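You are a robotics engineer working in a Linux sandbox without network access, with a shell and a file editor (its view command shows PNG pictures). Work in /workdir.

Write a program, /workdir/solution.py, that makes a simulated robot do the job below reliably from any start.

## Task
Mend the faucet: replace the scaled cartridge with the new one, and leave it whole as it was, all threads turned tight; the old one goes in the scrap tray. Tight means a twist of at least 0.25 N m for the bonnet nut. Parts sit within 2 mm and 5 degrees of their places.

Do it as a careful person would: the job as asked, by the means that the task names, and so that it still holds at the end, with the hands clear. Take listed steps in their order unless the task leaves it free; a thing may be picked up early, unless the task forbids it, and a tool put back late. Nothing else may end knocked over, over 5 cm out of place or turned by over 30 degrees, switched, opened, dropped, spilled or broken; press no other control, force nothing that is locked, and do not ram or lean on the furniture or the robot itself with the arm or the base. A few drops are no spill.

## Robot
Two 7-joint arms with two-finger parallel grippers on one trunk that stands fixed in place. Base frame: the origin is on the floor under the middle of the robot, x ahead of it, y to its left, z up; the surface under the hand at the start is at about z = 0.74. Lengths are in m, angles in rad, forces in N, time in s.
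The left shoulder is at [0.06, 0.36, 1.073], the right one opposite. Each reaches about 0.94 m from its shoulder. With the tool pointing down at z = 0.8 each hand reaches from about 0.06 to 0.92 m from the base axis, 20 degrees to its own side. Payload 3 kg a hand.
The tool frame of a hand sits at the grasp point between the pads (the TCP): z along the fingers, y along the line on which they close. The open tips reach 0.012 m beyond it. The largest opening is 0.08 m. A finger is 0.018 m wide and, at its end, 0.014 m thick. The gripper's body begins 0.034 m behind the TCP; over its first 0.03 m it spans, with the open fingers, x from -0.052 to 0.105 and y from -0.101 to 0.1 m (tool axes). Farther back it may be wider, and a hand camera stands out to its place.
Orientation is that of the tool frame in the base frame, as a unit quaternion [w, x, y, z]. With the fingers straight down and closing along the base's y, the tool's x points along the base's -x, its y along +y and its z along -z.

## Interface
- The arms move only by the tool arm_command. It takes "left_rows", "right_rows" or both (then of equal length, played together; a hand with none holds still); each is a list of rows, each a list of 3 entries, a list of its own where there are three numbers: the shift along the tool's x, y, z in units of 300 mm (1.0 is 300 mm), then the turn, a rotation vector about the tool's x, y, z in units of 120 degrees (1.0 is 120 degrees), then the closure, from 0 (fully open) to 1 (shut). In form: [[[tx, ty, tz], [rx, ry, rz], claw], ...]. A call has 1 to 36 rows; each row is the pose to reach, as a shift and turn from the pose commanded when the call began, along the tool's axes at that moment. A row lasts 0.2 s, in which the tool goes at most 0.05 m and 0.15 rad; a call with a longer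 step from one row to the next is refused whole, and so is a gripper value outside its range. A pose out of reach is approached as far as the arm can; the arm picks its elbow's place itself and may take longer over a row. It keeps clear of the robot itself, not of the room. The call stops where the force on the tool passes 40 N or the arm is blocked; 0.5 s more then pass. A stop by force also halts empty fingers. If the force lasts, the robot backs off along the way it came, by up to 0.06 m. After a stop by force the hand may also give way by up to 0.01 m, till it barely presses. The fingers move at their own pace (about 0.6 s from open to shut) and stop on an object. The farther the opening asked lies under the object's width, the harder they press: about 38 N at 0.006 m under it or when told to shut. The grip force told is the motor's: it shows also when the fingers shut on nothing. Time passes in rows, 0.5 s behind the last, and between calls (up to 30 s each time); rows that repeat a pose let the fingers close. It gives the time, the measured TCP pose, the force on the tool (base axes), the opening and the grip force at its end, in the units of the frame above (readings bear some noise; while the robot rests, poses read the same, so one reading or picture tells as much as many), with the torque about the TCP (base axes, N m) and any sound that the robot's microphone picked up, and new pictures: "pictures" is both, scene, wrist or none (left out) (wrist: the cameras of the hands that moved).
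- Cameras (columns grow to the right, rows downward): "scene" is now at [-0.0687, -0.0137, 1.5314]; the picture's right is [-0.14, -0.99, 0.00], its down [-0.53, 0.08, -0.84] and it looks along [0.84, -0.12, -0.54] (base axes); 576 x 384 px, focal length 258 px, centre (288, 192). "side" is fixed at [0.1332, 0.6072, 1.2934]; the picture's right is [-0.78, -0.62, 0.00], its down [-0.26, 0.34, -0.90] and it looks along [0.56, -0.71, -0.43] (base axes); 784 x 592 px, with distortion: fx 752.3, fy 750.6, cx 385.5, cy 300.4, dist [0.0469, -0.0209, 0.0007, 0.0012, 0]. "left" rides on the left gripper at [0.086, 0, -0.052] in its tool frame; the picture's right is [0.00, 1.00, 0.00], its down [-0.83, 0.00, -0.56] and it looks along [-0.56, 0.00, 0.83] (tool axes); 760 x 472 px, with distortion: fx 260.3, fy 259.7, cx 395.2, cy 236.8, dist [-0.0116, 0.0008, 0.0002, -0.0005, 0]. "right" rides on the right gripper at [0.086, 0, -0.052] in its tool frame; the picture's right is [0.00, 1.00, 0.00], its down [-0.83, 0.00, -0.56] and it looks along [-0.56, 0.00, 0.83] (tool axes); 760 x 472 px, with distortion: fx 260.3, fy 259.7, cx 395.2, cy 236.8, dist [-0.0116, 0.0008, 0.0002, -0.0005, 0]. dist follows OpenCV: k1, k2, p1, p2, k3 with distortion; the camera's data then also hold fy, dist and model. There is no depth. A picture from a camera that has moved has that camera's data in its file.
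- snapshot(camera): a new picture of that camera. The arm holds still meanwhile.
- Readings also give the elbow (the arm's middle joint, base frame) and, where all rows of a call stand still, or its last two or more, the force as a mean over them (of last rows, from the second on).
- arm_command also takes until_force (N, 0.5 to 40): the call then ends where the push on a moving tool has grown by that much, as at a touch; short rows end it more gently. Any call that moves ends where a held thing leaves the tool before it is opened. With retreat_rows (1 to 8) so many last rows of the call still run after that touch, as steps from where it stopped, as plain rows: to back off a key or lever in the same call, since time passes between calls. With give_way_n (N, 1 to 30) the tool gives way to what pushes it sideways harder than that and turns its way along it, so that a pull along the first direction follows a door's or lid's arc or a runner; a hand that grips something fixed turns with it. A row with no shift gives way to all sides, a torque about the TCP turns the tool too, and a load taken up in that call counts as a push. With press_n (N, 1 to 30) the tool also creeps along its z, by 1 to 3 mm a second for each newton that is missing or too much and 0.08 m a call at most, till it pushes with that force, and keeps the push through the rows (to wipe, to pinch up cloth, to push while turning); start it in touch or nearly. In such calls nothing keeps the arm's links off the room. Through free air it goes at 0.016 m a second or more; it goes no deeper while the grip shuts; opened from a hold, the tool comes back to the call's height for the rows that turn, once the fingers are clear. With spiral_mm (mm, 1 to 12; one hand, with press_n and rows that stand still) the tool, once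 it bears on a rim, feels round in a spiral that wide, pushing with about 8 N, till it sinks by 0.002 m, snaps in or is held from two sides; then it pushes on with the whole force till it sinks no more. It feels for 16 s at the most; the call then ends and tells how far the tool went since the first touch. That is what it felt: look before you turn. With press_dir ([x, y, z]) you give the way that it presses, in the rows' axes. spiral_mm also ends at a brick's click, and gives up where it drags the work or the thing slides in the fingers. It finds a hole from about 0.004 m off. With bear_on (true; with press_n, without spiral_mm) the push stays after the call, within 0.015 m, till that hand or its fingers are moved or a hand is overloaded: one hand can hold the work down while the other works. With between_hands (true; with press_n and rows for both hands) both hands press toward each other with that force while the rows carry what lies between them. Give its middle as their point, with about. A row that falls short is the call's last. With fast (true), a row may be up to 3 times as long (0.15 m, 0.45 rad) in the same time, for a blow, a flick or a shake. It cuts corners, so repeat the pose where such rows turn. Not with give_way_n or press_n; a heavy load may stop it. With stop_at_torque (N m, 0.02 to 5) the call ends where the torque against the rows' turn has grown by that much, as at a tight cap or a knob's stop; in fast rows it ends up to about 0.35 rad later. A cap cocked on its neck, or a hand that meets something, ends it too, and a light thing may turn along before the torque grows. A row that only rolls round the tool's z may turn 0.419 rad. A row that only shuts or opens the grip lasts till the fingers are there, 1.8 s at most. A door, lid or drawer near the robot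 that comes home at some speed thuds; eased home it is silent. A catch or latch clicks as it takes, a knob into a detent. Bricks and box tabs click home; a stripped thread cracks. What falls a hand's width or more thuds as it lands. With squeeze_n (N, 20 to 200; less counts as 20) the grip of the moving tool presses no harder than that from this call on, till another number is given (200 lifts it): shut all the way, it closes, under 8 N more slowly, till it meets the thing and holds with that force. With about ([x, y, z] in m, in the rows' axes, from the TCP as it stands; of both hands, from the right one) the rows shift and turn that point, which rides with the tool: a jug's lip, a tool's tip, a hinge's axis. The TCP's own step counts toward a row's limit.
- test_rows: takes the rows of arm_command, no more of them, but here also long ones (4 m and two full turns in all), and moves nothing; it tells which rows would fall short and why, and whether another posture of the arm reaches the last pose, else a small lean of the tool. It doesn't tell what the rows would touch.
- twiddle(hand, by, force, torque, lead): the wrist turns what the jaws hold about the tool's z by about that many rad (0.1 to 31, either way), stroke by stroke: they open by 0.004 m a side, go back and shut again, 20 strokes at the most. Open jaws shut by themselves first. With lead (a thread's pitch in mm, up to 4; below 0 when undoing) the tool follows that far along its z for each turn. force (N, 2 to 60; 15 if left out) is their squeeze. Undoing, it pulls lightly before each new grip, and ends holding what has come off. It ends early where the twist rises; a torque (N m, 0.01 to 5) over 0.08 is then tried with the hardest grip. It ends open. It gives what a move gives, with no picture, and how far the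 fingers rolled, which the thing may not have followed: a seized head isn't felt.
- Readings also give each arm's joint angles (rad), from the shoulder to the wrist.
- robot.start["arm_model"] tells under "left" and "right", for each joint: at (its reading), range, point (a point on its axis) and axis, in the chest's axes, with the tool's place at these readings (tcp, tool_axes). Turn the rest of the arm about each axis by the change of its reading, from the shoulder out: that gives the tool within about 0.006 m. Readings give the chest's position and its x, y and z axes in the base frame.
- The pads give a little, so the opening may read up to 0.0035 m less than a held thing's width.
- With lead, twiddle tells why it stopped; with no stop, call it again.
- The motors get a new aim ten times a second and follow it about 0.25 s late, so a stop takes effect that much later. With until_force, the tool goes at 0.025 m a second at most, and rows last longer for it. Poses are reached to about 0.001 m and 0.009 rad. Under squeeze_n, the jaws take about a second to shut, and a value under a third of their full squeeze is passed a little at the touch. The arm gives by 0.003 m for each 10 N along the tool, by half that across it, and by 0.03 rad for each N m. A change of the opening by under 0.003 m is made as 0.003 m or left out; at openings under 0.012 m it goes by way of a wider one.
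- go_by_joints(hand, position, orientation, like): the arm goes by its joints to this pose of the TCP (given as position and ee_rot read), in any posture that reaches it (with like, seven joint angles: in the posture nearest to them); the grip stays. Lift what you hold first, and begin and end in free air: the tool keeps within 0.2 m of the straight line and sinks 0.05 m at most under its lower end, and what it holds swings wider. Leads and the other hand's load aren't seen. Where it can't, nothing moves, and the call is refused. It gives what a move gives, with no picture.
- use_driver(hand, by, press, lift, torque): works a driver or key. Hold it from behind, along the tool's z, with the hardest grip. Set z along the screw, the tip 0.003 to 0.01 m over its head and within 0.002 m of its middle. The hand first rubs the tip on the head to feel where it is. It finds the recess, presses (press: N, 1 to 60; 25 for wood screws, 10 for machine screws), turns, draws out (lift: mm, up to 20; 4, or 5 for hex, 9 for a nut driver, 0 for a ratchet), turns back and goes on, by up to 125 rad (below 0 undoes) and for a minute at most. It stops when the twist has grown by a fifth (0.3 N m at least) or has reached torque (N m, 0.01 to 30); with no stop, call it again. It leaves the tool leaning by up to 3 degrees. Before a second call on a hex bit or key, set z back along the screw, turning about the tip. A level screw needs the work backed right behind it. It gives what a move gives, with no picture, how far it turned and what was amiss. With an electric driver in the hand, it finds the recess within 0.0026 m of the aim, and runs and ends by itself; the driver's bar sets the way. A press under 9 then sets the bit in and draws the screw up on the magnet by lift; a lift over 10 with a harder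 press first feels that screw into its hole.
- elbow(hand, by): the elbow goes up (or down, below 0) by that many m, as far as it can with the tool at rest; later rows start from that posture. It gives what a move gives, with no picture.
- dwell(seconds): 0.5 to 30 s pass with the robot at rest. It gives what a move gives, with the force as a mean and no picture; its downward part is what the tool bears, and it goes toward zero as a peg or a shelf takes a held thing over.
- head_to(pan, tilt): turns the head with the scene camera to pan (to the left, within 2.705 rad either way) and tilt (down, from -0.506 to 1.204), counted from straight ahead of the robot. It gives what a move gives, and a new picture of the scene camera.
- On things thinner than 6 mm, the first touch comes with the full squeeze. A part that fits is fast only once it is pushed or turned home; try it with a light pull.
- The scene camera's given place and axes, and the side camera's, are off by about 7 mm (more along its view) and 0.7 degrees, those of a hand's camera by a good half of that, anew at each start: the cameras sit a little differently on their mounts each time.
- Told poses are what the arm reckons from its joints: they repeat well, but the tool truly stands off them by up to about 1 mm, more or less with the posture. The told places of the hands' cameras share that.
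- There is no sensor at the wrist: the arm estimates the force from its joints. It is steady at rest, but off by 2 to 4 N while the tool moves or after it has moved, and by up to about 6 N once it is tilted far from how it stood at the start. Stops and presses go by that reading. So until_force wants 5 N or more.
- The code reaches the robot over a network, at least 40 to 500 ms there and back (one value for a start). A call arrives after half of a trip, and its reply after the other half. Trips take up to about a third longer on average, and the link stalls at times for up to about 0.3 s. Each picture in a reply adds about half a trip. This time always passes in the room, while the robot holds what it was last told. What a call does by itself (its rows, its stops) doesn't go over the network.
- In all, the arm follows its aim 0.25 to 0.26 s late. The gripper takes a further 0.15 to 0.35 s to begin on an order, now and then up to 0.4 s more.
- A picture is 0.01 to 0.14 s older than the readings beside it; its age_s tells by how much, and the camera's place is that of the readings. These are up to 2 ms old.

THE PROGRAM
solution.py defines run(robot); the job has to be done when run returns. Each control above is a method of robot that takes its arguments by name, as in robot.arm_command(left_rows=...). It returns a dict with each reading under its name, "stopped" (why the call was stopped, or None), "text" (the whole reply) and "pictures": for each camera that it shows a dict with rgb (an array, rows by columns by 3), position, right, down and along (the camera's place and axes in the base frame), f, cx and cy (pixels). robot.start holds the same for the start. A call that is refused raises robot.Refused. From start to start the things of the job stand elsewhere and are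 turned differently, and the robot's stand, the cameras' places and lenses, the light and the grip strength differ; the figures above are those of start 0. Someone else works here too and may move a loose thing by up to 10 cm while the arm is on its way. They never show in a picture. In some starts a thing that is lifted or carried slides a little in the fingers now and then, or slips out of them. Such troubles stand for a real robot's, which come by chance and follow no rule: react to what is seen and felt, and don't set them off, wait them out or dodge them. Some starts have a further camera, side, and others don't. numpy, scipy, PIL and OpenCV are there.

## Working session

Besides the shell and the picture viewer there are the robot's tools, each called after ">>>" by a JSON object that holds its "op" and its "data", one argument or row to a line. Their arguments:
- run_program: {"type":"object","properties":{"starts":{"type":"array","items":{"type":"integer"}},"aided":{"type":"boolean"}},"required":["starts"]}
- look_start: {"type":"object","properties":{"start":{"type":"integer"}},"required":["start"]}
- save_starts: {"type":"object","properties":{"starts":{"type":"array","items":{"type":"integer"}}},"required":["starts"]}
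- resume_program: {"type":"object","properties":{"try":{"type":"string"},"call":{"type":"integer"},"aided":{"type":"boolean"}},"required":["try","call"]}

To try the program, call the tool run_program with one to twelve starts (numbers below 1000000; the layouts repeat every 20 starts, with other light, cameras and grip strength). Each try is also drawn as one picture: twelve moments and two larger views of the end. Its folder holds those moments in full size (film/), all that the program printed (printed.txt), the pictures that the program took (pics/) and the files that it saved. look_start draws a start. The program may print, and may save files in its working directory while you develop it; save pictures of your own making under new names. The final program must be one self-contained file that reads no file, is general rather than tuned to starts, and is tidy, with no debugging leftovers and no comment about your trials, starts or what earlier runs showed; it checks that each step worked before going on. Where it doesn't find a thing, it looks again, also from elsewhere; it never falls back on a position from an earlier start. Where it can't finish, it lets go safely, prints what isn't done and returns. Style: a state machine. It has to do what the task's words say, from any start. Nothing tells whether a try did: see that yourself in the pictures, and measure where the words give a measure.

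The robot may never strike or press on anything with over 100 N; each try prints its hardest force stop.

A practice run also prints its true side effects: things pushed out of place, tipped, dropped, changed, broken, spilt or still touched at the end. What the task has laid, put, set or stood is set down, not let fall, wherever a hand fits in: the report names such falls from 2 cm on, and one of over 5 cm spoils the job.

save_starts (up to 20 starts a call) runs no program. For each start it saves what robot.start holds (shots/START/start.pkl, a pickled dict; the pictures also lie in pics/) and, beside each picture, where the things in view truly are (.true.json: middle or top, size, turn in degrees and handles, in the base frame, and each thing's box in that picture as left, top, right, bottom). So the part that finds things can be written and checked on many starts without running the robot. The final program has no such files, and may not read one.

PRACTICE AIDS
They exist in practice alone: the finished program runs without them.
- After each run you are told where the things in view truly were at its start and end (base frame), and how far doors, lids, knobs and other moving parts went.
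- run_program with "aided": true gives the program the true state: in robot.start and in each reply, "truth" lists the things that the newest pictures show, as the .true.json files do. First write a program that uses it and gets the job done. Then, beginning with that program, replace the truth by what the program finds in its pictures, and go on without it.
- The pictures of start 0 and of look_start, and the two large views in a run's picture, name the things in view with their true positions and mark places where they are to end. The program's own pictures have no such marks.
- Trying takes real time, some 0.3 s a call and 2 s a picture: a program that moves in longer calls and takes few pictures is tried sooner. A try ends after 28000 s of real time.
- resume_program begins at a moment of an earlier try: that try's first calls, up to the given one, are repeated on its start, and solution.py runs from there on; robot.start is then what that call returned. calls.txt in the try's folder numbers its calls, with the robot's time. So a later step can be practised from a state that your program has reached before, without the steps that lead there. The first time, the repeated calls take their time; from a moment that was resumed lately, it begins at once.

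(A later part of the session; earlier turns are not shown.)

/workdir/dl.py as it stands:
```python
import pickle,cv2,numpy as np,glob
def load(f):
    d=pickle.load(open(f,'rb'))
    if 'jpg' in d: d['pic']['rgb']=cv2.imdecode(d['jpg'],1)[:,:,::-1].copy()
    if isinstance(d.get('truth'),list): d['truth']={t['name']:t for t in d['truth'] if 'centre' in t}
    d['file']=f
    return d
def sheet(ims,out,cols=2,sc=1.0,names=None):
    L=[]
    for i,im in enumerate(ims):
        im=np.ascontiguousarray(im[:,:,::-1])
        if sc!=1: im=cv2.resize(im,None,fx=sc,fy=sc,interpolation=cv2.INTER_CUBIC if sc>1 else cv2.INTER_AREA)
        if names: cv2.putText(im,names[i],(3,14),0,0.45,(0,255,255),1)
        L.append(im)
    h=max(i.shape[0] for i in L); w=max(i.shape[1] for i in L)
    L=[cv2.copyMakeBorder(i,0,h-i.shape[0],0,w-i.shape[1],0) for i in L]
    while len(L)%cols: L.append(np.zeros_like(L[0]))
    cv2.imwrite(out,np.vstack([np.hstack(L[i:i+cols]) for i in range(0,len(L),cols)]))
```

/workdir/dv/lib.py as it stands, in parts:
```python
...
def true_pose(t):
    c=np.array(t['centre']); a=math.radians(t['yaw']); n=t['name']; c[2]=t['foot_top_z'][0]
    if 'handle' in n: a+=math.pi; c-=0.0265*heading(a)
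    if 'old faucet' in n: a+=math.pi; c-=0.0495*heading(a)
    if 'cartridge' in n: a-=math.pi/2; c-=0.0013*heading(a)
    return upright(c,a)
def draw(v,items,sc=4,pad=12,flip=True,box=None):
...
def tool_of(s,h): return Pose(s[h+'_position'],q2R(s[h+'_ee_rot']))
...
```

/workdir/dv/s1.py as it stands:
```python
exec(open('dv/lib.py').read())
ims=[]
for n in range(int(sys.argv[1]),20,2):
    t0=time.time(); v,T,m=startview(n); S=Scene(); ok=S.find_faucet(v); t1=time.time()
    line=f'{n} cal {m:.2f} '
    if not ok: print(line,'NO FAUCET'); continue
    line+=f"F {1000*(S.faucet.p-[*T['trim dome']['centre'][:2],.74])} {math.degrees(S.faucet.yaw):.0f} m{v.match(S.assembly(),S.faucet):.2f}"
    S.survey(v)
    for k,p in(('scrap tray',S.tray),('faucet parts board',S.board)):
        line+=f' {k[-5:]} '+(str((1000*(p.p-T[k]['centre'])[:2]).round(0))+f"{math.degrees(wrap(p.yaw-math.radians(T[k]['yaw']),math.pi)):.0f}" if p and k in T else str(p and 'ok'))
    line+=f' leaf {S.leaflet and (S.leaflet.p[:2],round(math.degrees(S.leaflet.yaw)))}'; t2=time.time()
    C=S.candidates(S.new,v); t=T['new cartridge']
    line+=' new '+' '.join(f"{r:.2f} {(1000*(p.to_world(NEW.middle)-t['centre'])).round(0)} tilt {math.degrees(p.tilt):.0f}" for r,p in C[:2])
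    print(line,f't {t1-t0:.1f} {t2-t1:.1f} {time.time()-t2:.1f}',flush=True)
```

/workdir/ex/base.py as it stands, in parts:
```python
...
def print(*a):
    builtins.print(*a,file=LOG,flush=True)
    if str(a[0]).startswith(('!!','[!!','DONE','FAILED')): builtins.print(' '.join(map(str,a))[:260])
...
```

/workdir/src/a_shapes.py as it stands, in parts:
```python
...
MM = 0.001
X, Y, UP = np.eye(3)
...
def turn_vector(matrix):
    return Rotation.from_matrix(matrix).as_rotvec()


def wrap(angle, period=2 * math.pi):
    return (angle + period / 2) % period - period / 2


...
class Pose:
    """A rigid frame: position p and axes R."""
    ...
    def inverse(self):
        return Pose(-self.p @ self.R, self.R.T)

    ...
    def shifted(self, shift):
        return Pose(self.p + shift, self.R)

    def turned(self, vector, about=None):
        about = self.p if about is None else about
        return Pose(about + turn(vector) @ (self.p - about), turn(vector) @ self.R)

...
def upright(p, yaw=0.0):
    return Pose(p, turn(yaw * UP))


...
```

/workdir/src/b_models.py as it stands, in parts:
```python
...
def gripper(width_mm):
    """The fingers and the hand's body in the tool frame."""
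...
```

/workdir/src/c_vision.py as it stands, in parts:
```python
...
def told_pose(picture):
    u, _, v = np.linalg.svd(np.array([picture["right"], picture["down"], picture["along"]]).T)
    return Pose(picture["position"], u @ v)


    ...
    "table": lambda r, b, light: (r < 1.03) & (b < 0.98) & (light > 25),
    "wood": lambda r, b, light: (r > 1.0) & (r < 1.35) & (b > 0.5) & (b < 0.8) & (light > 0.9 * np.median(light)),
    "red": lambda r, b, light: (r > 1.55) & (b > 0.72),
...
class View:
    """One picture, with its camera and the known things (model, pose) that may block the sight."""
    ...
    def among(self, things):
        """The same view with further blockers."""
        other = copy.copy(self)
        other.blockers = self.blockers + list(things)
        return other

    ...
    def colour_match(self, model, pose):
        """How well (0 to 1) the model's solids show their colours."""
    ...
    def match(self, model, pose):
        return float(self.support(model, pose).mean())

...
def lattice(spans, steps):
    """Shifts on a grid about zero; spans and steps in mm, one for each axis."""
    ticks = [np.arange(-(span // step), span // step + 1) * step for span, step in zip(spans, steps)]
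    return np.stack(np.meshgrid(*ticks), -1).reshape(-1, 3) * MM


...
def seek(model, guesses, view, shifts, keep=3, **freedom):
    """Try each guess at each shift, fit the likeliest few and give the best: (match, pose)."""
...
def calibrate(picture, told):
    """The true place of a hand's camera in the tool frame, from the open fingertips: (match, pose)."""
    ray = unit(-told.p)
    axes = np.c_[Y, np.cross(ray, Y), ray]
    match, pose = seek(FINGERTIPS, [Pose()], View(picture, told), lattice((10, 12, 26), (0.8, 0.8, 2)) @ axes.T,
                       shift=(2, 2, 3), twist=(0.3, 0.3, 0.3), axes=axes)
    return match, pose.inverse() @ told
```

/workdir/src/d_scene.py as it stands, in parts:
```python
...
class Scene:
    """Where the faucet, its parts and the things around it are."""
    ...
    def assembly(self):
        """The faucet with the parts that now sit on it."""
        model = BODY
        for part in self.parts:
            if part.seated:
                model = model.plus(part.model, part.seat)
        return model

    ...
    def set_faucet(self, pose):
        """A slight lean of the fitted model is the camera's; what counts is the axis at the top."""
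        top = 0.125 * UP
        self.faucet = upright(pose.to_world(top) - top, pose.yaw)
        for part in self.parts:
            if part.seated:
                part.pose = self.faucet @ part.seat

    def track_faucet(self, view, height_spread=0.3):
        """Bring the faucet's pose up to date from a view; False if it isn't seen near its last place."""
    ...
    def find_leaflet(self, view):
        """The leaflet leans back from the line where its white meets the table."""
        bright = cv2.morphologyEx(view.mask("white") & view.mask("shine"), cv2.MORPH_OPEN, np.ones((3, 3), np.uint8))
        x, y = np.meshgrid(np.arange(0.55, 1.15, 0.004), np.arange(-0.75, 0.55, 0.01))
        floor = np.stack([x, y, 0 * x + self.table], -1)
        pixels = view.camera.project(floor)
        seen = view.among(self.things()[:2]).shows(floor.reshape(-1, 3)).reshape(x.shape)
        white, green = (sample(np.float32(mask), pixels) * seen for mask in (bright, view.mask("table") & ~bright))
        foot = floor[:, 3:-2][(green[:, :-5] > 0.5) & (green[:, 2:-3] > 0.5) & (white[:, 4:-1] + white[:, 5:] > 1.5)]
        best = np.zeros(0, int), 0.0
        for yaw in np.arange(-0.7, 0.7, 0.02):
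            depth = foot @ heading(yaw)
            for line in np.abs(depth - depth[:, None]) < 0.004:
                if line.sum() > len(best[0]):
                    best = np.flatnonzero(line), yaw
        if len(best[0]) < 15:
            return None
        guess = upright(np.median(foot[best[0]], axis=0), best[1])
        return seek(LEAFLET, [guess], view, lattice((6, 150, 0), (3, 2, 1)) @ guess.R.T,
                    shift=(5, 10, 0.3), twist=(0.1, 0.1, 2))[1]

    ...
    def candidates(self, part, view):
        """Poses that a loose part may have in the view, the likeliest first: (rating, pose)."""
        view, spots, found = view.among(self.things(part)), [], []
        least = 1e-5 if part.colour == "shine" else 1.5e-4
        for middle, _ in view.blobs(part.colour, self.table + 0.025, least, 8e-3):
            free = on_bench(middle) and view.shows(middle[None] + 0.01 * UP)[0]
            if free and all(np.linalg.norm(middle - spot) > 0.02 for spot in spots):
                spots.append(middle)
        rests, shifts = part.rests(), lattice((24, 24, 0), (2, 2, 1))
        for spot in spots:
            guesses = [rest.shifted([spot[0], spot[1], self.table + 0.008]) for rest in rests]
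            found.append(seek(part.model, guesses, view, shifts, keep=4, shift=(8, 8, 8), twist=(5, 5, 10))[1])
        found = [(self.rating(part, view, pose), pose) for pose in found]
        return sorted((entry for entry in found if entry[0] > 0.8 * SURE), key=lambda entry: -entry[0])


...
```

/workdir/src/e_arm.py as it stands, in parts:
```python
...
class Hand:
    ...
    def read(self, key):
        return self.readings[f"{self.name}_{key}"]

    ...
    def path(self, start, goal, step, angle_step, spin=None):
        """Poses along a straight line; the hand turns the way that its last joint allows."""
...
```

```bash
cd /workdir && export OMP_NUM_THREADS=1 && python3 - <<'E'
import re
p='src/c_vision.py'; s=open(p).read()
s=s.replace('''"wood": lambda r, b, light: (r > 1.0) & (r < 1.35) & (b > 0.5) & (b < 0.8) & (light > 0.9 * np.median(light)),''','''"wood": lambda r, b, light: (r > 1.0) & (b > 0.5) & (b < r - 0.22) & (light > np.median(light)),''')
open(p,'w').write(s)
p='src/d_scene.py'; s=open(p).read()
s=s.replace('least = 1e-5 if part.colour == "shine" else 1.5e-4','least = 1e-5 if part.colour == "shine" else 4e-5')
s=s.replace("foot = floor[:, 3:-2][(green[:, :-5] > 0.5) & (green[:, 2:-3] > 0.5) & (white[:, 4:-1] + white[:, 5:] > 1.5)]",
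"edge = (green[:, :-6] + green[:, 1:-5] > 1.5) & (white[:, 4:-2] < 0.5) & (white[:, 5:-1] + white[:, 6:] > 1.2)\n        foot = floor[:, 4:-2][edge]")
open(p,'w').write(s)
E
(python3 dv/s1.py 0 > /tmp/0.txt & python3 dv/s1.py 1 > /tmp/1.txt; wait); sort -n /tmp/0.txt /tmp/1.txt
```

```text
0 cal 0.78 F [-0.2  -0.08 -2.07] 91 m0.62  tray [-0. -1.]-1 board [ 1. -1.]0 leaf (array([ 0.83, -0.27]), -2) new 0.58 [ 2. -1. -6.] tilt 1 t 3.2 0.1 0.5
1 cal 0.80 F [ 4.5   0.5  -4.38] 90 m0.68  tray [5. 1.]0 board [ 3. -2.]-0 leaf (array([ 0.88, -0.33]), -6) new 0.58 [ 1. -0. -2.] tilt 1 t 3.4 0.2 0.5
2 cal 0.81 F [ 1.37  2.22 -0.73] 90 m0.62  tray ok board ok leaf (array([ 0.93, -0.27]), 0) new 0.58 [ 3.  3. -4.] tilt 1 t 3.2 0.1 0.5
3 cal 0.82 F [-1.36  1.34 -2.1 ] 91 m0.60  tray [-3.  3.]-1 board [-0.  0.]0 leaf (array([ 0.83, -0.25]), 0) new 0.54 [-3.  0.  3.] tilt 92 t 3.3 0.2 0.6
4 cal 0.76 F [-0.92 -3.16 -3.47] 91 m0.66  tray ok board ok leaf (array([ 0.93, -0.22]), 2) new 0.49 [  9.  -2. -10.] tilt 2 t 3.3 0.1 0.5
5 cal 0.71 F [-1.4  -1.3  -3.06] 90 m0.69  tray ok board [-3. -3.]0 leaf (array([ 0.92, -0.27]), 1) new 0.72 [ 2.  1. -7.] tilt 1 t 3.1 0.1 0.6
6 cal 0.83 F [ 1.29 -0.76 -1.84] 90 m0.67  tray None board [-2. -2.]-1 leaf (array([ 0.87, -0.24]), -1) new 0.62 [-1. -2. -3.] tilt 2 t 3.1 0.1 0.5
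7 cal 0.78 F [ 3.76 -0.23 -2.67] 91 m0.67  tray [ 2. -1.]0 board [ 4. -3.]-0 leaf (array([ 0.83, -0.23]), 0) new 0.61 [ 7. -3. -6.] tilt 1 t 3.1 0.1 0.5
8 cal 0.83 F [ 3.79  1.53 -1.55] 91 m0.60  tray [5. 4.]-0 board ok leaf (array([ 0.87, -0.31]), 3) new 0.57 [ 6.  0. -5.] tilt 2 t 3.2 0.1 0.5
9 cal 0.76 F [-0.65 -2.16 -1.56] 90 m0.67  tray ok board ok leaf (array([ 0.91, -0.25]), -3) new 0.64 [ 3. -2. -6.] tilt 1 t 3.3 0.2 0.5
10 cal 0.77 F [-0.79  4.17 -2.02] 91 m0.61  tray [-3.  7.]-0 board [-0.  3.]-0 leaf (array([ 0.82, -0.27]), -3) new 0.72 [-0. -0. -4.] tilt 1 t 3.1 0.1 0.5
11 cal 0.78 F [ 0.84 -1.89 -3.38] 90 m0.60  tray [ 1. -3.]-1 board ok leaf (array([ 0.86, -0.17]), -1) new 0.53 [-0.  1. -6.] tilt 1 t 3.5 0.2 0.5
12 cal 0.85 F [-0.01  0.4  -3.67] 90 m0.60  tray [2. 1.]-1 board [-1. -1.]-0 leaf (array([ 0.94, -0.29]), 0) new 0.55 [ 4.  0. -9.] tilt 1 t 3.1 0.1 0.5
13 cal 0.88 F [ 0.92 -1.25 -2.57] 91 m0.62  tray [-0. -2.]-0 board [ 0. -3.]-0 leaf (array([ 0.82, -0.31]), 3) new 0.55 [ 7. -5. -9.] tilt 1 t 3.2 0.1 0.5
14 cal 0.82 F [-0.76 -1.21 -2.  ] 90 m0.62  tray [ 1. -3.]-1 board [-2. -1.]0 leaf (array([ 0.83, -0.25]), -1) new 0.59 [ 3. -2. -6.] tilt 2 t 2.9 0.2 0.5
15 cal 0.76 F [ 2.13  1.48 -2.67] 91 m0.58  tray [3. 1.]0 board [ 2. -0.]0 leaf (array([ 0.93, -0.2 ]), -3) new 0.55 [ 6. -1. -6.] tilt 1 t 3.1 0.2 0.5
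16 cal 0.75 F [ 3.5   1.23 -4.02] 92 m0.51  tray ok board [ 1. -1.]-0 leaf (array([ 0.83, -0.14]), 1) new 0.58 [ 3. -2. -4.] tilt 2 t 2.9 0.1 0.5
17 cal 0.77 F [ 1.16  1.51 -1.95] 90 m0.66  tray None board [1. 0.]0 leaf (array([ 0.83, -0.17]), -2) new 0.61 [ 3.  2. -6.] tilt 2 t 2.8 0.1 0.4
18 cal 0.80 F [ 1.69  0.03 -2.71] 90 m0.68  tray [ 2. -0.]-0 board [ 2. -1.]-0 leaf (array([ 0.87, -0.29]), 1) new 0.61 [-9. -0.  7.] tilt 69 t 3.1 0.1 0.5
19 cal 0.87 F [ 2.83  1.38 -5.13] 92 m0.57  tray ok board ok leaf (array([ 0.92, -0.25]), -6) new 0.51 [ 3.  1. -8.] tilt 1 t 3.0 0.2 0.5
```

```bash
cd /workdir && export OMP_NUM_THREADS=1 && cat > dv/data.py <<'E'
exec(open('dv/lib.py').read())
GOOD=[f'runs/015_start{s}' for s in (1,5,6,7,11,12,13,14)]
_M={}
def mount(r,h):
    if (r,h) not in _M:
        F=sorted(glob.glob(r+'/*.pkl')); D=[load(f) for f in (F[:6] if h=='right' else F[26:34])]; D=[d for d in D if d['hand']==h]
        told=[tool_of(d['state'],h).inverse()@told_pose(d['pic']) for d in D]
        tm=Pose(np.mean([t.p for t in told],0),Rotation.from_matrix([t.R for t in told]).mean().as_matrix())
        _M[r,h]=tm,calibrate(D[0]['pic'],tm)[1]
    return _M[r,h]
def getview(f):
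    d=load(f); h=d['hand']; tm,M=mount(os.path.dirname(f),h); T=told_pose(d['pic'])@tm.inverse(); d['tool']=T; d['width']=d['state'][h+'_width']
    return View(d['pic'],T@M,[(gripper(round(d['width']/MM)),T)]),d
E
ls runs/015_start1/*.pkl | xargs -n1 basename | tr '\n' ' '; ls runs/015_start1 runs/015_start12 | head -100 | tr '\n' ' '; grep -n "held\|!!" runs/015_start12/log.txt | head -50
```

```text
001_over.pkl 002_cal.pkl 003_cal.pkl 004_cal.pkl 005_cal.pkl 006_cal.pkl 007_hover.pkl 008_pre.pkl 009_grip.pkl 010_lift.pkl 011_carry.pkl 012_low.pkl 013_put.pkl 014_hover.pkl 015_pre.pkl 016_grip.pkl 017_lift.pkl 018_carry.pkl 019_low.pkl 020_put.pkl 021_nut.pkl 022_grip.pkl 023_lift.pkl 024_carry.pkl 025_low.pkl 026_put.pkl 027_rest.pkl 028_over.pkl 029_hover.pkl 030_pre.pkl 031_grip.pkl 032_lift.pkl 033_tray.pkl 034_carry.pkl 035_low.pkl 036_put.pkl 037_hover.pkl 038_pre.pkl 039_grip.pkl 040_lift.pkl 041_carry.pkl 042_low.pkl 043_touch.pkl 044_put.pkl 045_hover.pkl 046_pre.pkl 047_grip.pkl 048_lift.pkl 049_carry.pkl 050_low.pkl 051_touch.pkl 052_tight.pkl 053_hover.pkl 054_pre.pkl 055_grip.pkl 056_lift.pkl 057_carry.pkl 058_low.pkl 059_touch.pkl 060_put.pkl 061_hover.pkl 062_pre.pkl 063_grip.pkl 064_lift.pkl 065_carry.pkl 066_low.pkl 067_touch.pkl 068_put.pkl runs/015_start1: 001_over.pkl 002_cal.pkl 003_cal.pkl 004_cal.pkl 005_cal.pkl 006_cal.pkl 007_hover.pkl 008_pre.pkl 009_grip.pkl 010_lift.pkl 011_carry.pkl 012_low.pkl 013_put.pkl 014_hover.pkl 015_pre.pkl 016_grip.pkl 017_lift.pkl 018_carry.pkl 019_low.pkl 020_put.pkl 021_nut.pkl 022_grip.pkl 023_lift.pkl 024_carry.pkl 025_low.pkl 026_put.pkl 027_rest.pkl 028_over.pkl 029_hover.pkl 030_pre.pkl 031_grip.pkl 032_lift.pkl 033_tray.pkl 034_carry.pkl 035_low.pkl 036_put.pkl 037_hover.pkl 038_pre.pkl 039_grip.pkl 040_lift.pkl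 041_carry.pkl 042_low.pkl 043_touch.pkl 044_put.pkl 045_hover.pkl 046_pre.pkl 047_grip.pkl 048_lift.pkl 049_carry.pkl 050_low.pkl 051_touch.pkl 052_tight.pkl 053_hover.pkl 054_pre.pkl 055_grip.pkl 056_lift.pkl 057_carry.pkl 058_low.pkl 059_touch.pkl 060_put.pkl 061_hover.pkl 062_pre.pkl 063_grip.pkl 064_lift.pkl 065_carry.pkl 066_low.pkl 067_touch.pkl 068_put.pkl calls.txt film film.png log.txt pics printed.txt solution.py  runs/015_start12: 001_over.pkl 002_cal.pkl 003_cal.pkl 004_cal.pkl 005_cal.pkl 006_cal.pkl 007_hover.pkl 008_pre.pkl 009_grip.pkl 010_lift.pkl 011_carry.pkl 012_low.pkl 013_put.pkl 014_hover.pkl 015_pre.pkl 016_grip.pkl 017_lift.pkl 018_carry.pkl 019_low.pkl 020_put.pkl 021_nut.pkl 022_grip.pkl 1:   held grip faucet handle [-27.   -0.2  -3. ] relyaw 180 tilt 0 w 0.042 g 36.4 t 23.1
4:   held lift faucet handle [-27.4  -0.4  -4. ] relyaw -180 tilt 0 w 0.042 g 36.7 t 28.0
5:   held carry faucet handle [-27.8  -0.2  -3.4] relyaw -180 tilt 0 w 0.042 g 35.7 t 29.9
6:   held low faucet handle [-27.7  -0.6  -2.6] relyaw 179 tilt 0 w 0.042 g 36.3 t 31.4
7:   held put faucet handle [-27.   -0.2  57.3] relyaw 179 tilt 0 w 0.0801 g 0.0 t 35.5
8:   held grip trim dome [-0.  -0.2  9.5] relyaw -90 tilt 0 w 0.0549 g 35.9 t 44.3
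11:   held lift trim dome [-0.6  0.1  9.7] relyaw -90 tilt 1 w 0.0549 g 36.5 t 49.8
12:   held carry trim dome [ 0.2  0.5 10.3] relyaw -90 tilt 1 w 0.0549 g 35.7 t 52.5
13:   held low trim dome [0.5 0.  9.9] relyaw -90 tilt 0 w 0.0549 g 35.5 t 54.0
14:   held put trim dome [ 0.4  0.  70.2] relyaw -90 tilt 0 w 0.0799 g 0.0 t 58.8
17:[tw] t=187.3 p=[ 0.7321 -0.0499  0.8727] yaw=-128.6 z=[-0.0033  0.0161 -0.9999] F=[0.6, 0.3, -1.3] T=[0.01, -0.07, 0.1] w=0.0485 g=35.4 j7=-3.325 stop=it has come off its thread and is still held
18:      fingers rolled: -12.392 | strokes: 5 | stopped: it has come off its thread and is still held
19:   held grip bonnet nut [-0.2  0.2 11.6] relyaw 91 tilt 1 w 0.0485 g 36.5 t 188.3
20:   held lift bonnet nut [ 0.1  0.3 11.5] relyaw 91 tilt 0 w 0.0485 g 35.7 t 197.0
21:   held carry bonnet nut [ 0.8 -0.4 13. ] relyaw 95 tilt 0 w 0.0483 g 35.0 t 200.3
22:   held low bonnet nut [ 0.4  0.1 13.5] relyaw 96 tilt 0 w 0.0483 g 34.9 t 202.6
23:   held put bonnet nut [ 1.3  0.2 72.4] relyaw 96 tilt 0 w 0.0801 g 0.0 t 206.5
24:   held grip scaled cartridge [ 1.3  0.  28.1] relyaw -90 tilt 0 w 0.0083 g 36.5 t 218.8
26:   held lift scaled cartridge [ 2.1  0.5 27.6] relyaw -90 tilt 0 w 0.0083 g 36.5 t 224.3
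27:   held tray scaled cartridge [ 2.1  0.7 33.2] relyaw -90 tilt 0 w 0.0082 g 35.9 t 226.6
28:!! SLID carry scaled cartridge [0.4 0.3 6. ] 0
29:   held carry scaled cartridge [ 1.7  0.3 34.1] relyaw -90 tilt 0 w 0.0082 g 35.6 t 228.0
30:   held low scaled cartridge [ 2.3  0.  33.7] relyaw -90 tilt 0 w 0.0082 g 36.4 t 229.7
31:   held put scaled cartridge [ 1.4  0.1 87.9] relyaw -90 tilt 0 w 0.0801 g 0.1 t 233.9
32:   held grip new cartridge [-1.1  0.3 27.7] relyaw 90 tilt 0 w 0.0083 g 35.6 t 246.0
33:   held lift new cartridge [-0.9  0.4 27.3] relyaw 90 tilt 0 w 0.0083 g 36.1 t 248.4
34:   held carry new cartridge [-1.4  0.1 28.2] relyaw 90 tilt 1 w 0.0083 g 36.5 t 252.9
35:   held low new cartridge [-1.3  0.8 28.1] relyaw 90 tilt 0 w 0.0083 g 36.0 t 254.1
36:   held touch new cartridge [-1.1  0.1 27.4] relyaw 90 tilt 0 w 0.0083 g 36.2 t 256.5
37:   held put new cartridge [-0.1 -0.7 91.9] relyaw 90 tilt 0 w 0.0498 g 0.2 t 259.9
38:   held grip bonnet nut [-0.1  0.2 10.9] relyaw 96 tilt 0 w 0.0483 g 35.8 t 270.9
39:   held lift bonnet nut [-0.4 -0.1 11.8] relyaw 96 tilt 0 w 0.0483 g 35.9 t 273.4
40:   held carry bonnet nut [ 0.  -0.  12.2] relyaw 96 tilt 1 w 0.0483 g 36.2 t 275.9
41:   held low bonnet nut [ 0.3 -0.1 11.1] relyaw 99 tilt 0 w 0.0479 g 34.9 t 277.1
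42:   held touch bonnet nut [-0.1 -0.1 12.1] relyaw 99 tilt 0 w 0.0479 g 34.5 t 279.3
49:   held tight bonnet nut [-0.8 -0.4 13.7] relyaw 19 tilt 0 w 0.0721 g 0.1 t 451.8
50:   held grip trim dome [-0.1  0.3  9.2] relyaw -90 tilt 0 w 0.0549 g 35.7 t 460.6
51:   held lift trim dome [ 0.1 -0.3 10.1] relyaw -90 tilt 1 w 0.0549 g 35.5 t 463.1
52:   held carry trim dome [ 1.   0.  10.2] relyaw -90 tilt 1 w 0.0549 g 36.5 t 465.1
53:   held low trim dome [ 0.5 -0.5  8.8] relyaw -90 tilt 1 w 0.0549 g 36.1 t 466.3
54:   held touch trim dome [ 0.5 -0.5  9.5] relyaw -90 tilt 1 w 0.0549 g 35.9 t 468.4
57:   held put trim dome [-0.8  0.5 81. ] relyaw -90 tilt 0 w 0.0799 g 0.0 t 474.5
58:   held grip faucet handle [-26.5  -0.2  -2.3] relyaw 180 tilt 0 w 0.042 g 35.6 t 483.0
59:   held lift faucet handle [-26.7   0.1  -2.2] relyaw -180 tilt 1 w 0.042 g 35.3 t 485.6
60:   held carry faucet handle [-26.6   0.5  -2.3] relyaw 180 tilt 0 w 0.042 g 36.0 t 487.3
61:   held low faucet handle [-27.2   0.1  -1.6] relyaw 180 tilt 1 w 0.042 g 35.7 t 488.2
62:   held touch faucet handle [-26.3   0.2  -2.8] relyaw -180 tilt 1 w 0.042 g 36.3 t 490.4
65:   held put faucet handle [-25.5  -0.2  72.3] relyaw -180 tilt 0 w 0.0801 g 0.0 t 496.6
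```

```bash
cd /workdir && export OMP_NUM_THREADS=1 && cat > dv/s2.py <<'E'
exec(open('dv/data.py').read())
# picture -> (seated parts, held, loose part to track)
def state(k):
    S=set(); 
    if k<=9 or k>=68: S.add('handle')
    if k<=16 or k>=60: S.add('dome')
    if k<=21 or k>=52: S.add('nut')
    if k<=31: S.add('old')
    if k>=44: S.add('new')
    held=None
    for a,b,n in((10,12,'handle'),(17,19,'dome'),(22,25,'nut'),(32,35,'old'),(39,43,'new'),(47,51,'nut'),(55,59,'dome'),(63,67,'handle')):
        if a<=k<=b: held=n
    return S,held
rng=np.random.default_rng(0)
def scene(d,k,known):
    S=Scene(); seated,held=state(k)
    for n,t in d['truth'].items(): known[n]=t
    for n,a in TN.items():
        p=getattr(S,a); p.seated=a in seated; p.pose=true_pose(known[n]) if n in known and not p.seated else None
    F=true_pose(known['old faucet']); S.set_faucet(upright([*known['F'],.74],F.yaw)); return S,held
def runs():
    for r in GOOD[int(sys.argv[2])::2] if len(sys.argv)>2 else GOOD:
        known={}
        for f in sorted(glob.glob(r+'/*.pkl')):
            k=int(os.path.basename(f)[:3])
            v,d=getview(f)
            if k==1: known['F']=d['truth']['trim dome']['centre'][:2]
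            S,held=scene(d,k,known)
            yield r,k,v,d,S,held
if __name__=='__main__' and sys.argv[1]=='faucet':
    out={}
    for r,k,v,d,S,held in runs():
        if k not in (1,7,8,14,15,21,28,29,30,41,42,44,49,50,52,57,58,60,65,66,68): continue
        F=S.faucet; S.set_faucet(F.shifted(rng.normal(0,2e-3,3)*[1,1,0]).turned(rng.normal(0,.02)*UP))
        ok=S.track_faucet(v,3)
        out.setdefault(k,[]).append([*(1000*(S.faucet.p-F.p)),math.degrees(S.faucet.yaw-F.yaw),v.among((p.model,p.pose) for p in S.parts if not p.seated and p.pose).match(S.assembly(),S.faucet)])
    for k,o in out.items(): o=np.array(o); print(k,'mean',o.mean(0),'sd',o.std(0)[:4],'max',np.abs(o[:,:4]).max(0),'minmatch %.2f'%o[:,4].min())
E
time python3 dv/s2.py faucet
```

```text
1 mean [-0.   -0.91 -1.13  0.04  0.68] sd [1.13 0.72 0.32 0.15] max [2.27 2.62 1.53 0.35] minmatch 0.58
7 mean [-0.01  0.14 -0.43 -0.38  0.63] sd [0.68 1.19 0.51 0.27] max [1.26 2.14 1.18 0.93] minmatch 0.60
8 mean [-0.09 -0.17  0.42 -0.26  0.64] sd [0.73 0.84 0.15 0.31] max [1.39 1.7  0.61 0.83] minmatch 0.61
14 mean [-0.27 -0.43 -0.03  0.31  0.65] sd [0.61 0.73 0.31 0.82] max [1.08 2.14 0.74 2.42] minmatch 0.52
15 mean [-0.26 -0.24  0.14  0.06  0.64] sd [0.39 0.63 0.24 0.17] max [0.79 1.75 0.59 0.34] minmatch 0.60
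21 mean [-0.31 -0.52 -0.54 -0.07  0.67] sd [0.58 0.65 0.33 0.19] max [1.15 2.08 1.21 0.44] minmatch 0.64
28 mean [ 0.04 -0.35 -0.88  0.16  0.65] sd [0.63 0.69 0.66 0.25] max [1.13 1.76 2.01 0.59] minmatch 0.61
29 mean [ 0.3  -0.3  -0.72  0.31  0.66] sd [0.52 0.29 0.55 0.3 ] max [1.25 0.84 1.65 0.78] minmatch 0.62
30 mean [ 0.39 -0.26 -0.49  0.37  0.66] sd [0.44 0.25 0.39 0.28] max [1.37 0.76 1.27 0.82] minmatch 0.60
41 mean [-0.39  0.08 -1.24 -0.14  0.65] sd [1.3  1.31 0.8  0.21] max [2.93 2.06 2.85 0.4 ] minmatch 0.62
42 mean [-0.04 -0.23 -0.5   0.65  0.62] sd [1.03 1.07 0.43 1.6 ] max [2.2  2.08 1.13 4.67] minmatch 0.46
44 mean [-0.17 -0.08 -0.44 -0.26  0.64] sd [1.12 0.96 0.38 0.15] max [2.06 1.73 1.35 0.47] minmatch 0.59
49 mean [-0.3  -0.38 -0.26 -0.02  0.66] sd [0.59 0.64 0.32 0.16] max [1.26 1.89 0.78 0.32] minmatch 0.61
50 mean [-0.   -0.43 -0.62  0.    0.67] sd [0.52 0.57 0.35 0.19] max [1.16 1.86 1.06 0.38] minmatch 0.63
52 mean [-0.24 -0.6  -0.1  -0.06  0.64] sd [0.49 0.8  0.23 0.22] max [1.36 2.71 0.57 0.37] minmatch 0.57
57 mean [ 0.01 -0.7  -0.43 -0.09  0.66] sd [1.21 1.25 0.47 0.22] max [2.82 3.85 1.47 0.42] minmatch 0.61
58 mean [ 0.07 -0.7  -0.74 -0.07  0.69] sd [1.33 1.21 0.5  0.27] max [3.3  3.84 1.56 0.51] minmatch 0.63
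60 mean [ 0.17 -0.87 -0.26 -0.07  0.67] sd [1.16 1.18 0.29 0.23] max [2.87 3.85 0.89 0.45] minmatch 0.63
65 mean [ 0.46 -0.7  -0.56 -0.    0.64] sd [1.16 1.64 0.51 0.43] max [2.95 4.4  1.52 0.87] minmatch 0.61
66 mean [ 0.39 -0.67 -0.08  0.    0.66] sd [1.23 1.46 0.34 0.29] max [3.13 3.98 0.57 0.66] minmatch 0.63
68 mean [ 0.4  -0.01 -1.1  -0.38  0.64] sd [1.12 1.75 0.7  0.42] max [2.86 4.04 1.84 0.93] minmatch 0.60
real	0m22.387s
user	0m20.594s
sys	0m1.542s
```

```bash
cd /workdir && export OMP_NUM_THREADS=1 && cat > dv/s3.py <<'E'
exec(open('dv/s2.py').read().split("if __name__")[0])
out={};ims=[]
for r,k,v,d,S,held in runs():
    if not held or k in(22,39,47,55,63,43,51,59,67): continue
    part=getattr(S,held); name=[n for n,a in TN.items() if a==held][0]
    if name not in d['truth']: print('no truth',r,k); continue
    P=true_pose(d['truth'][name]); T=d['tool']; ax=T.R
    g=P.shifted(ax@(rng.normal(0,1,3)*[1e-3,0,3e-3])).turned(rng.normal(0,.03)*UP)
    vv=v.among([])
    m,pose=seek(part.model,[g],vv,lattice((4,0,14),(1,1,1))@ax.T,shift=(2,.5,3),twist=(.5,.5,4),axes=ax)
    m2,pose2=seek(part.model,[g.turned(a*ax[:,1],T.p) for a in np.arange(-4,5)*.12],vv,lattice((8,0,14),(1,1,1))@ax.T,shift=(2,.5,3),twist=(.5,5,4),axes=ax)
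    e=1000*(pose.p-P.p)@ax; e2=1000*(pose2.p-P.p)@ax
    out.setdefault((held,k),[]).append([*e,math.degrees(wrap(pose.yaw-P.yaw)),m,v.colour_match(part.model,pose),*e2[[0,2]],math.degrees(turn_vector(pose2.R@P.R.T)@ax[:,1]),m2-m])
    if r==GOOD[0] and k in (11,18,24,34,42,50,58,66): ims.append(draw(v,[(part.model,pose)],330))
for k,o in out.items(): o=np.array(o); print(k,'mean',o.mean(0),'\n      sd',o.std(0),'min m %.2f c %.2f'%(o[:,4].min(),o[:,5].min()),'max dm %.2f'%o[:,-1].max())
sheet(ims,'v/a.png',4)
E
time python3 dv/s3.py x
```

```text
('handle', 10) mean [-1.58 -0.16  0.1  -0.75  0.61  0.94 -1.57  0.09  0.07  0.01] 
      sd [0.92 0.61 0.4  1.47 0.07 0.08 0.91 0.37 0.49 0.01] min m 0.50 c 0.83 max dm 0.02
('handle', 11) mean [-1.34  0.14  0.04 -0.9   0.66  0.94 -1.16 -0.01  0.5   0.01] 
      sd [0.8  0.56 0.37 1.38 0.05 0.08 0.91 0.42 0.45 0.01] min m 0.60 c 0.81 max dm 0.02
('handle', 12) mean [-1.6   0.04 -0.16 -1.13  0.63  0.91 -1.44 -0.19  0.44  0.01] 
      sd [0.66 0.59 0.34 1.11 0.04 0.09 0.59 0.35 0.51 0.01] min m 0.53 c 0.79 max dm 0.03
('dome', 17) mean [ 0.36 -0.   -0.46 -0.91  0.77  0.95  0.35 -0.45  0.1   0.  ] 
      sd [0.63 0.7  0.38 1.33 0.02 0.04 0.62 0.38 0.31 0.  ] min m 0.73 c 0.86 max dm 0.01
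('dome', 18) mean [ 0.25 -0.04 -0.22  1.73  0.78  0.97  0.2  -0.22 -0.2   0.01] 
      sd [0.35 0.49 0.46 1.65 0.02 0.02 0.37 0.46 0.5  0.01] min m 0.74 c 0.91 max dm 0.02
('dome', 19) mean [ 0.59 -0.1  -0.27  0.02  0.71  0.99  0.95 -0.44  0.04 -0.04] 
      sd [0.26 0.67 0.29 1.18 0.04 0.01 1.08 0.6  0.4  0.12] min m 0.65 c 0.98 max dm 0.01
('nut', 23) mean [ 0.31 -0.33 -0.26 -0.38  0.8   0.92  0.45 -0.31  0.53  0.01] 
      sd [0.35 0.54 0.39 1.32 0.02 0.02 0.35 0.36 0.29 0.  ] min m 0.77 c 0.89 max dm 0.01
('nut', 24) mean [ 0.05 -0.05 -0.17 -0.86  0.8   0.92  0.16 -0.22  0.37  0.01] 
      sd [0.36 0.47 0.35 1.22 0.03 0.01 0.3  0.34 0.28 0.01] min m 0.74 c 0.89 max dm 0.03
('nut', 25) mean [ 0.45 -0.03 -0.36  0.28  0.76  0.83  0.57 -0.4   0.46  0.01] 
      sd [0.42 0.58 0.4  1.33 0.04 0.05 0.47 0.41 0.49 0.01] min m 0.71 c 0.76 max dm 0.03
('old', 32) mean [-0.73 -0.12  0.19  0.03  0.73  0.86 -0.7   0.01 -0.24  0.  ] 
      sd [0.39 0.44 0.39 0.27 0.02 0.06 0.42 0.47 0.28 0.  ] min m 0.69 c 0.76 max dm 0.01
('old', 33) mean [-0.75  0.12 -0.19  0.13  0.72  0.87 -0.77 -0.29 -0.24  0.  ] 
      sd [0.5  0.42 0.5  0.34 0.02 0.07 0.54 0.52 0.38 0.  ] min m 0.68 c 0.77 max dm 0.01
('old', 34) mean [-0.44 -0.05  0.2   0.03  0.71  0.86 -0.46  0.07 -0.27  0.  ] 
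      sd [0.49 0.49 0.32 0.14 0.02 0.07 0.51 0.29 0.46 0.  ] min m 0.67 c 0.75 max dm 0.01
('old', 35) mean [-0.4   0.02 -0.05  0.25  0.72  0.84 -0.4  -0.15 -0.2   0.  ] 
      sd [0.37 0.3  0.53 0.29 0.03 0.07 0.38 0.25 0.52 0.  ] min m 0.68 c 0.76 max dm 0.01
('new', 40) mean [-0.4   0.12 -0.   -0.95  0.69  0.79 -0.35 -0.03  0.03  0.  ] 
      sd [0.46 0.86 0.52 3.23 0.03 0.08 0.49 0.7  0.47 0.01] min m 0.65 c 0.65 max dm 0.01
('new', 41) mean [-0.39 -0.55 -0.47 -0.52  0.71  0.88 -0.31 -0.56  0.05  0.  ] 
      sd [1.1  0.68 0.4  2.95 0.03 0.08 1.12 0.4  0.44 0.01] min m 0.67 c 0.72 max dm 0.01
('new', 42) mean [-0.22 -0.64 -0.47 -1.01  0.71  0.9  -0.17 -0.31  0.38  0.01] 
      sd [0.96 0.89 0.52 1.83 0.05 0.07 0.98 0.55 0.57 0.01] min m 0.65 c 0.81 max dm 0.04
('nut', 48) mean [ 0.18 -0.07 -0.04  0.04  0.81  0.92  0.31 -0.08  0.61  0.01] 
      sd [0.41 0.43 0.56 1.49 0.03 0.02 0.41 0.58 0.32 0.01] min m 0.76 c 0.90 max dm 0.03
('nut', 49) mean [ 0.25 -0.14 -0.35  0.26  0.81  0.94  0.49 -0.46  0.74  0.01] 
      sd [0.35 0.62 0.39 1.02 0.02 0.02 0.4  0.34 0.39 0.01] min m 0.78 c 0.91 max dm 0.03
('nut', 50) mean [ 0.02 -0.28  0.01  0.14  0.77  0.93  0.26 -0.08  0.85  0.02] 
      sd [0.34 0.56 0.36 1.81 0.01 0.02 0.33 0.37 0.3  0.01] min m 0.76 c 0.91 max dm 0.05
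('dome', 56) mean [ 0.2  -0.18 -0.19  1.5   0.79  0.97  0.15 -0.19 -0.23  0.  ] 
      sd [0.47 0.42 0.33 1.76 0.03 0.02 0.47 0.33 0.36 0.01] min m 0.75 c 0.93 max dm 0.01
('dome', 57) mean [ 0.05 -0.13 -0.27  0.06  0.77  0.98  0.01 -0.27 -0.21  0.  ] 
      sd [0.48 0.65 0.44 1.18 0.01 0.02 0.5  0.43 0.28 0.  ] min m 0.75 c 0.94 max dm 0.01
('dome', 58) mean [ 0.25 -0.07 -0.41  0.21  0.76  0.93  0.2  -0.41 -0.26  0.01] 
      sd [0.56 0.57 0.53 1.43 0.02 0.05 0.64 0.52 0.52 0.01] min m 0.73 c 0.86 max dm 0.03
('handle', 64) mean [-1.56  0.19 -0.03 -1.49  0.66  0.93 -1.4  -0.07  0.41  0.01] 
      sd [0.91 0.46 0.29 1.37 0.05 0.09 0.95 0.31 0.5  0.01] min m 0.56 c 0.81 max dm 0.02
('handle', 65) mean [-1.43  0.1  -0.25 -0.6   0.62  0.94 -1.33 -0.26  0.33  0.  ] 
      sd [0.97 0.55 0.45 1.08 0.06 0.07 0.91 0.42 0.47 0.  ] min m 0.53 c 0.85 max dm 0.01
('handle', 66) mean [-1.55  0.16 -0.35 -1.1   0.6   0.94 -1.41 -0.38  0.45  0.01] 
      sd [0.94 0.67 0.33 0.89 0.06 0.07 0.98 0.32 0.36 0.01] min m 0.52 c 0.84 max dm 0.02
real	0m31.834s
user	0m30.039s
sys	0m1.221s
```

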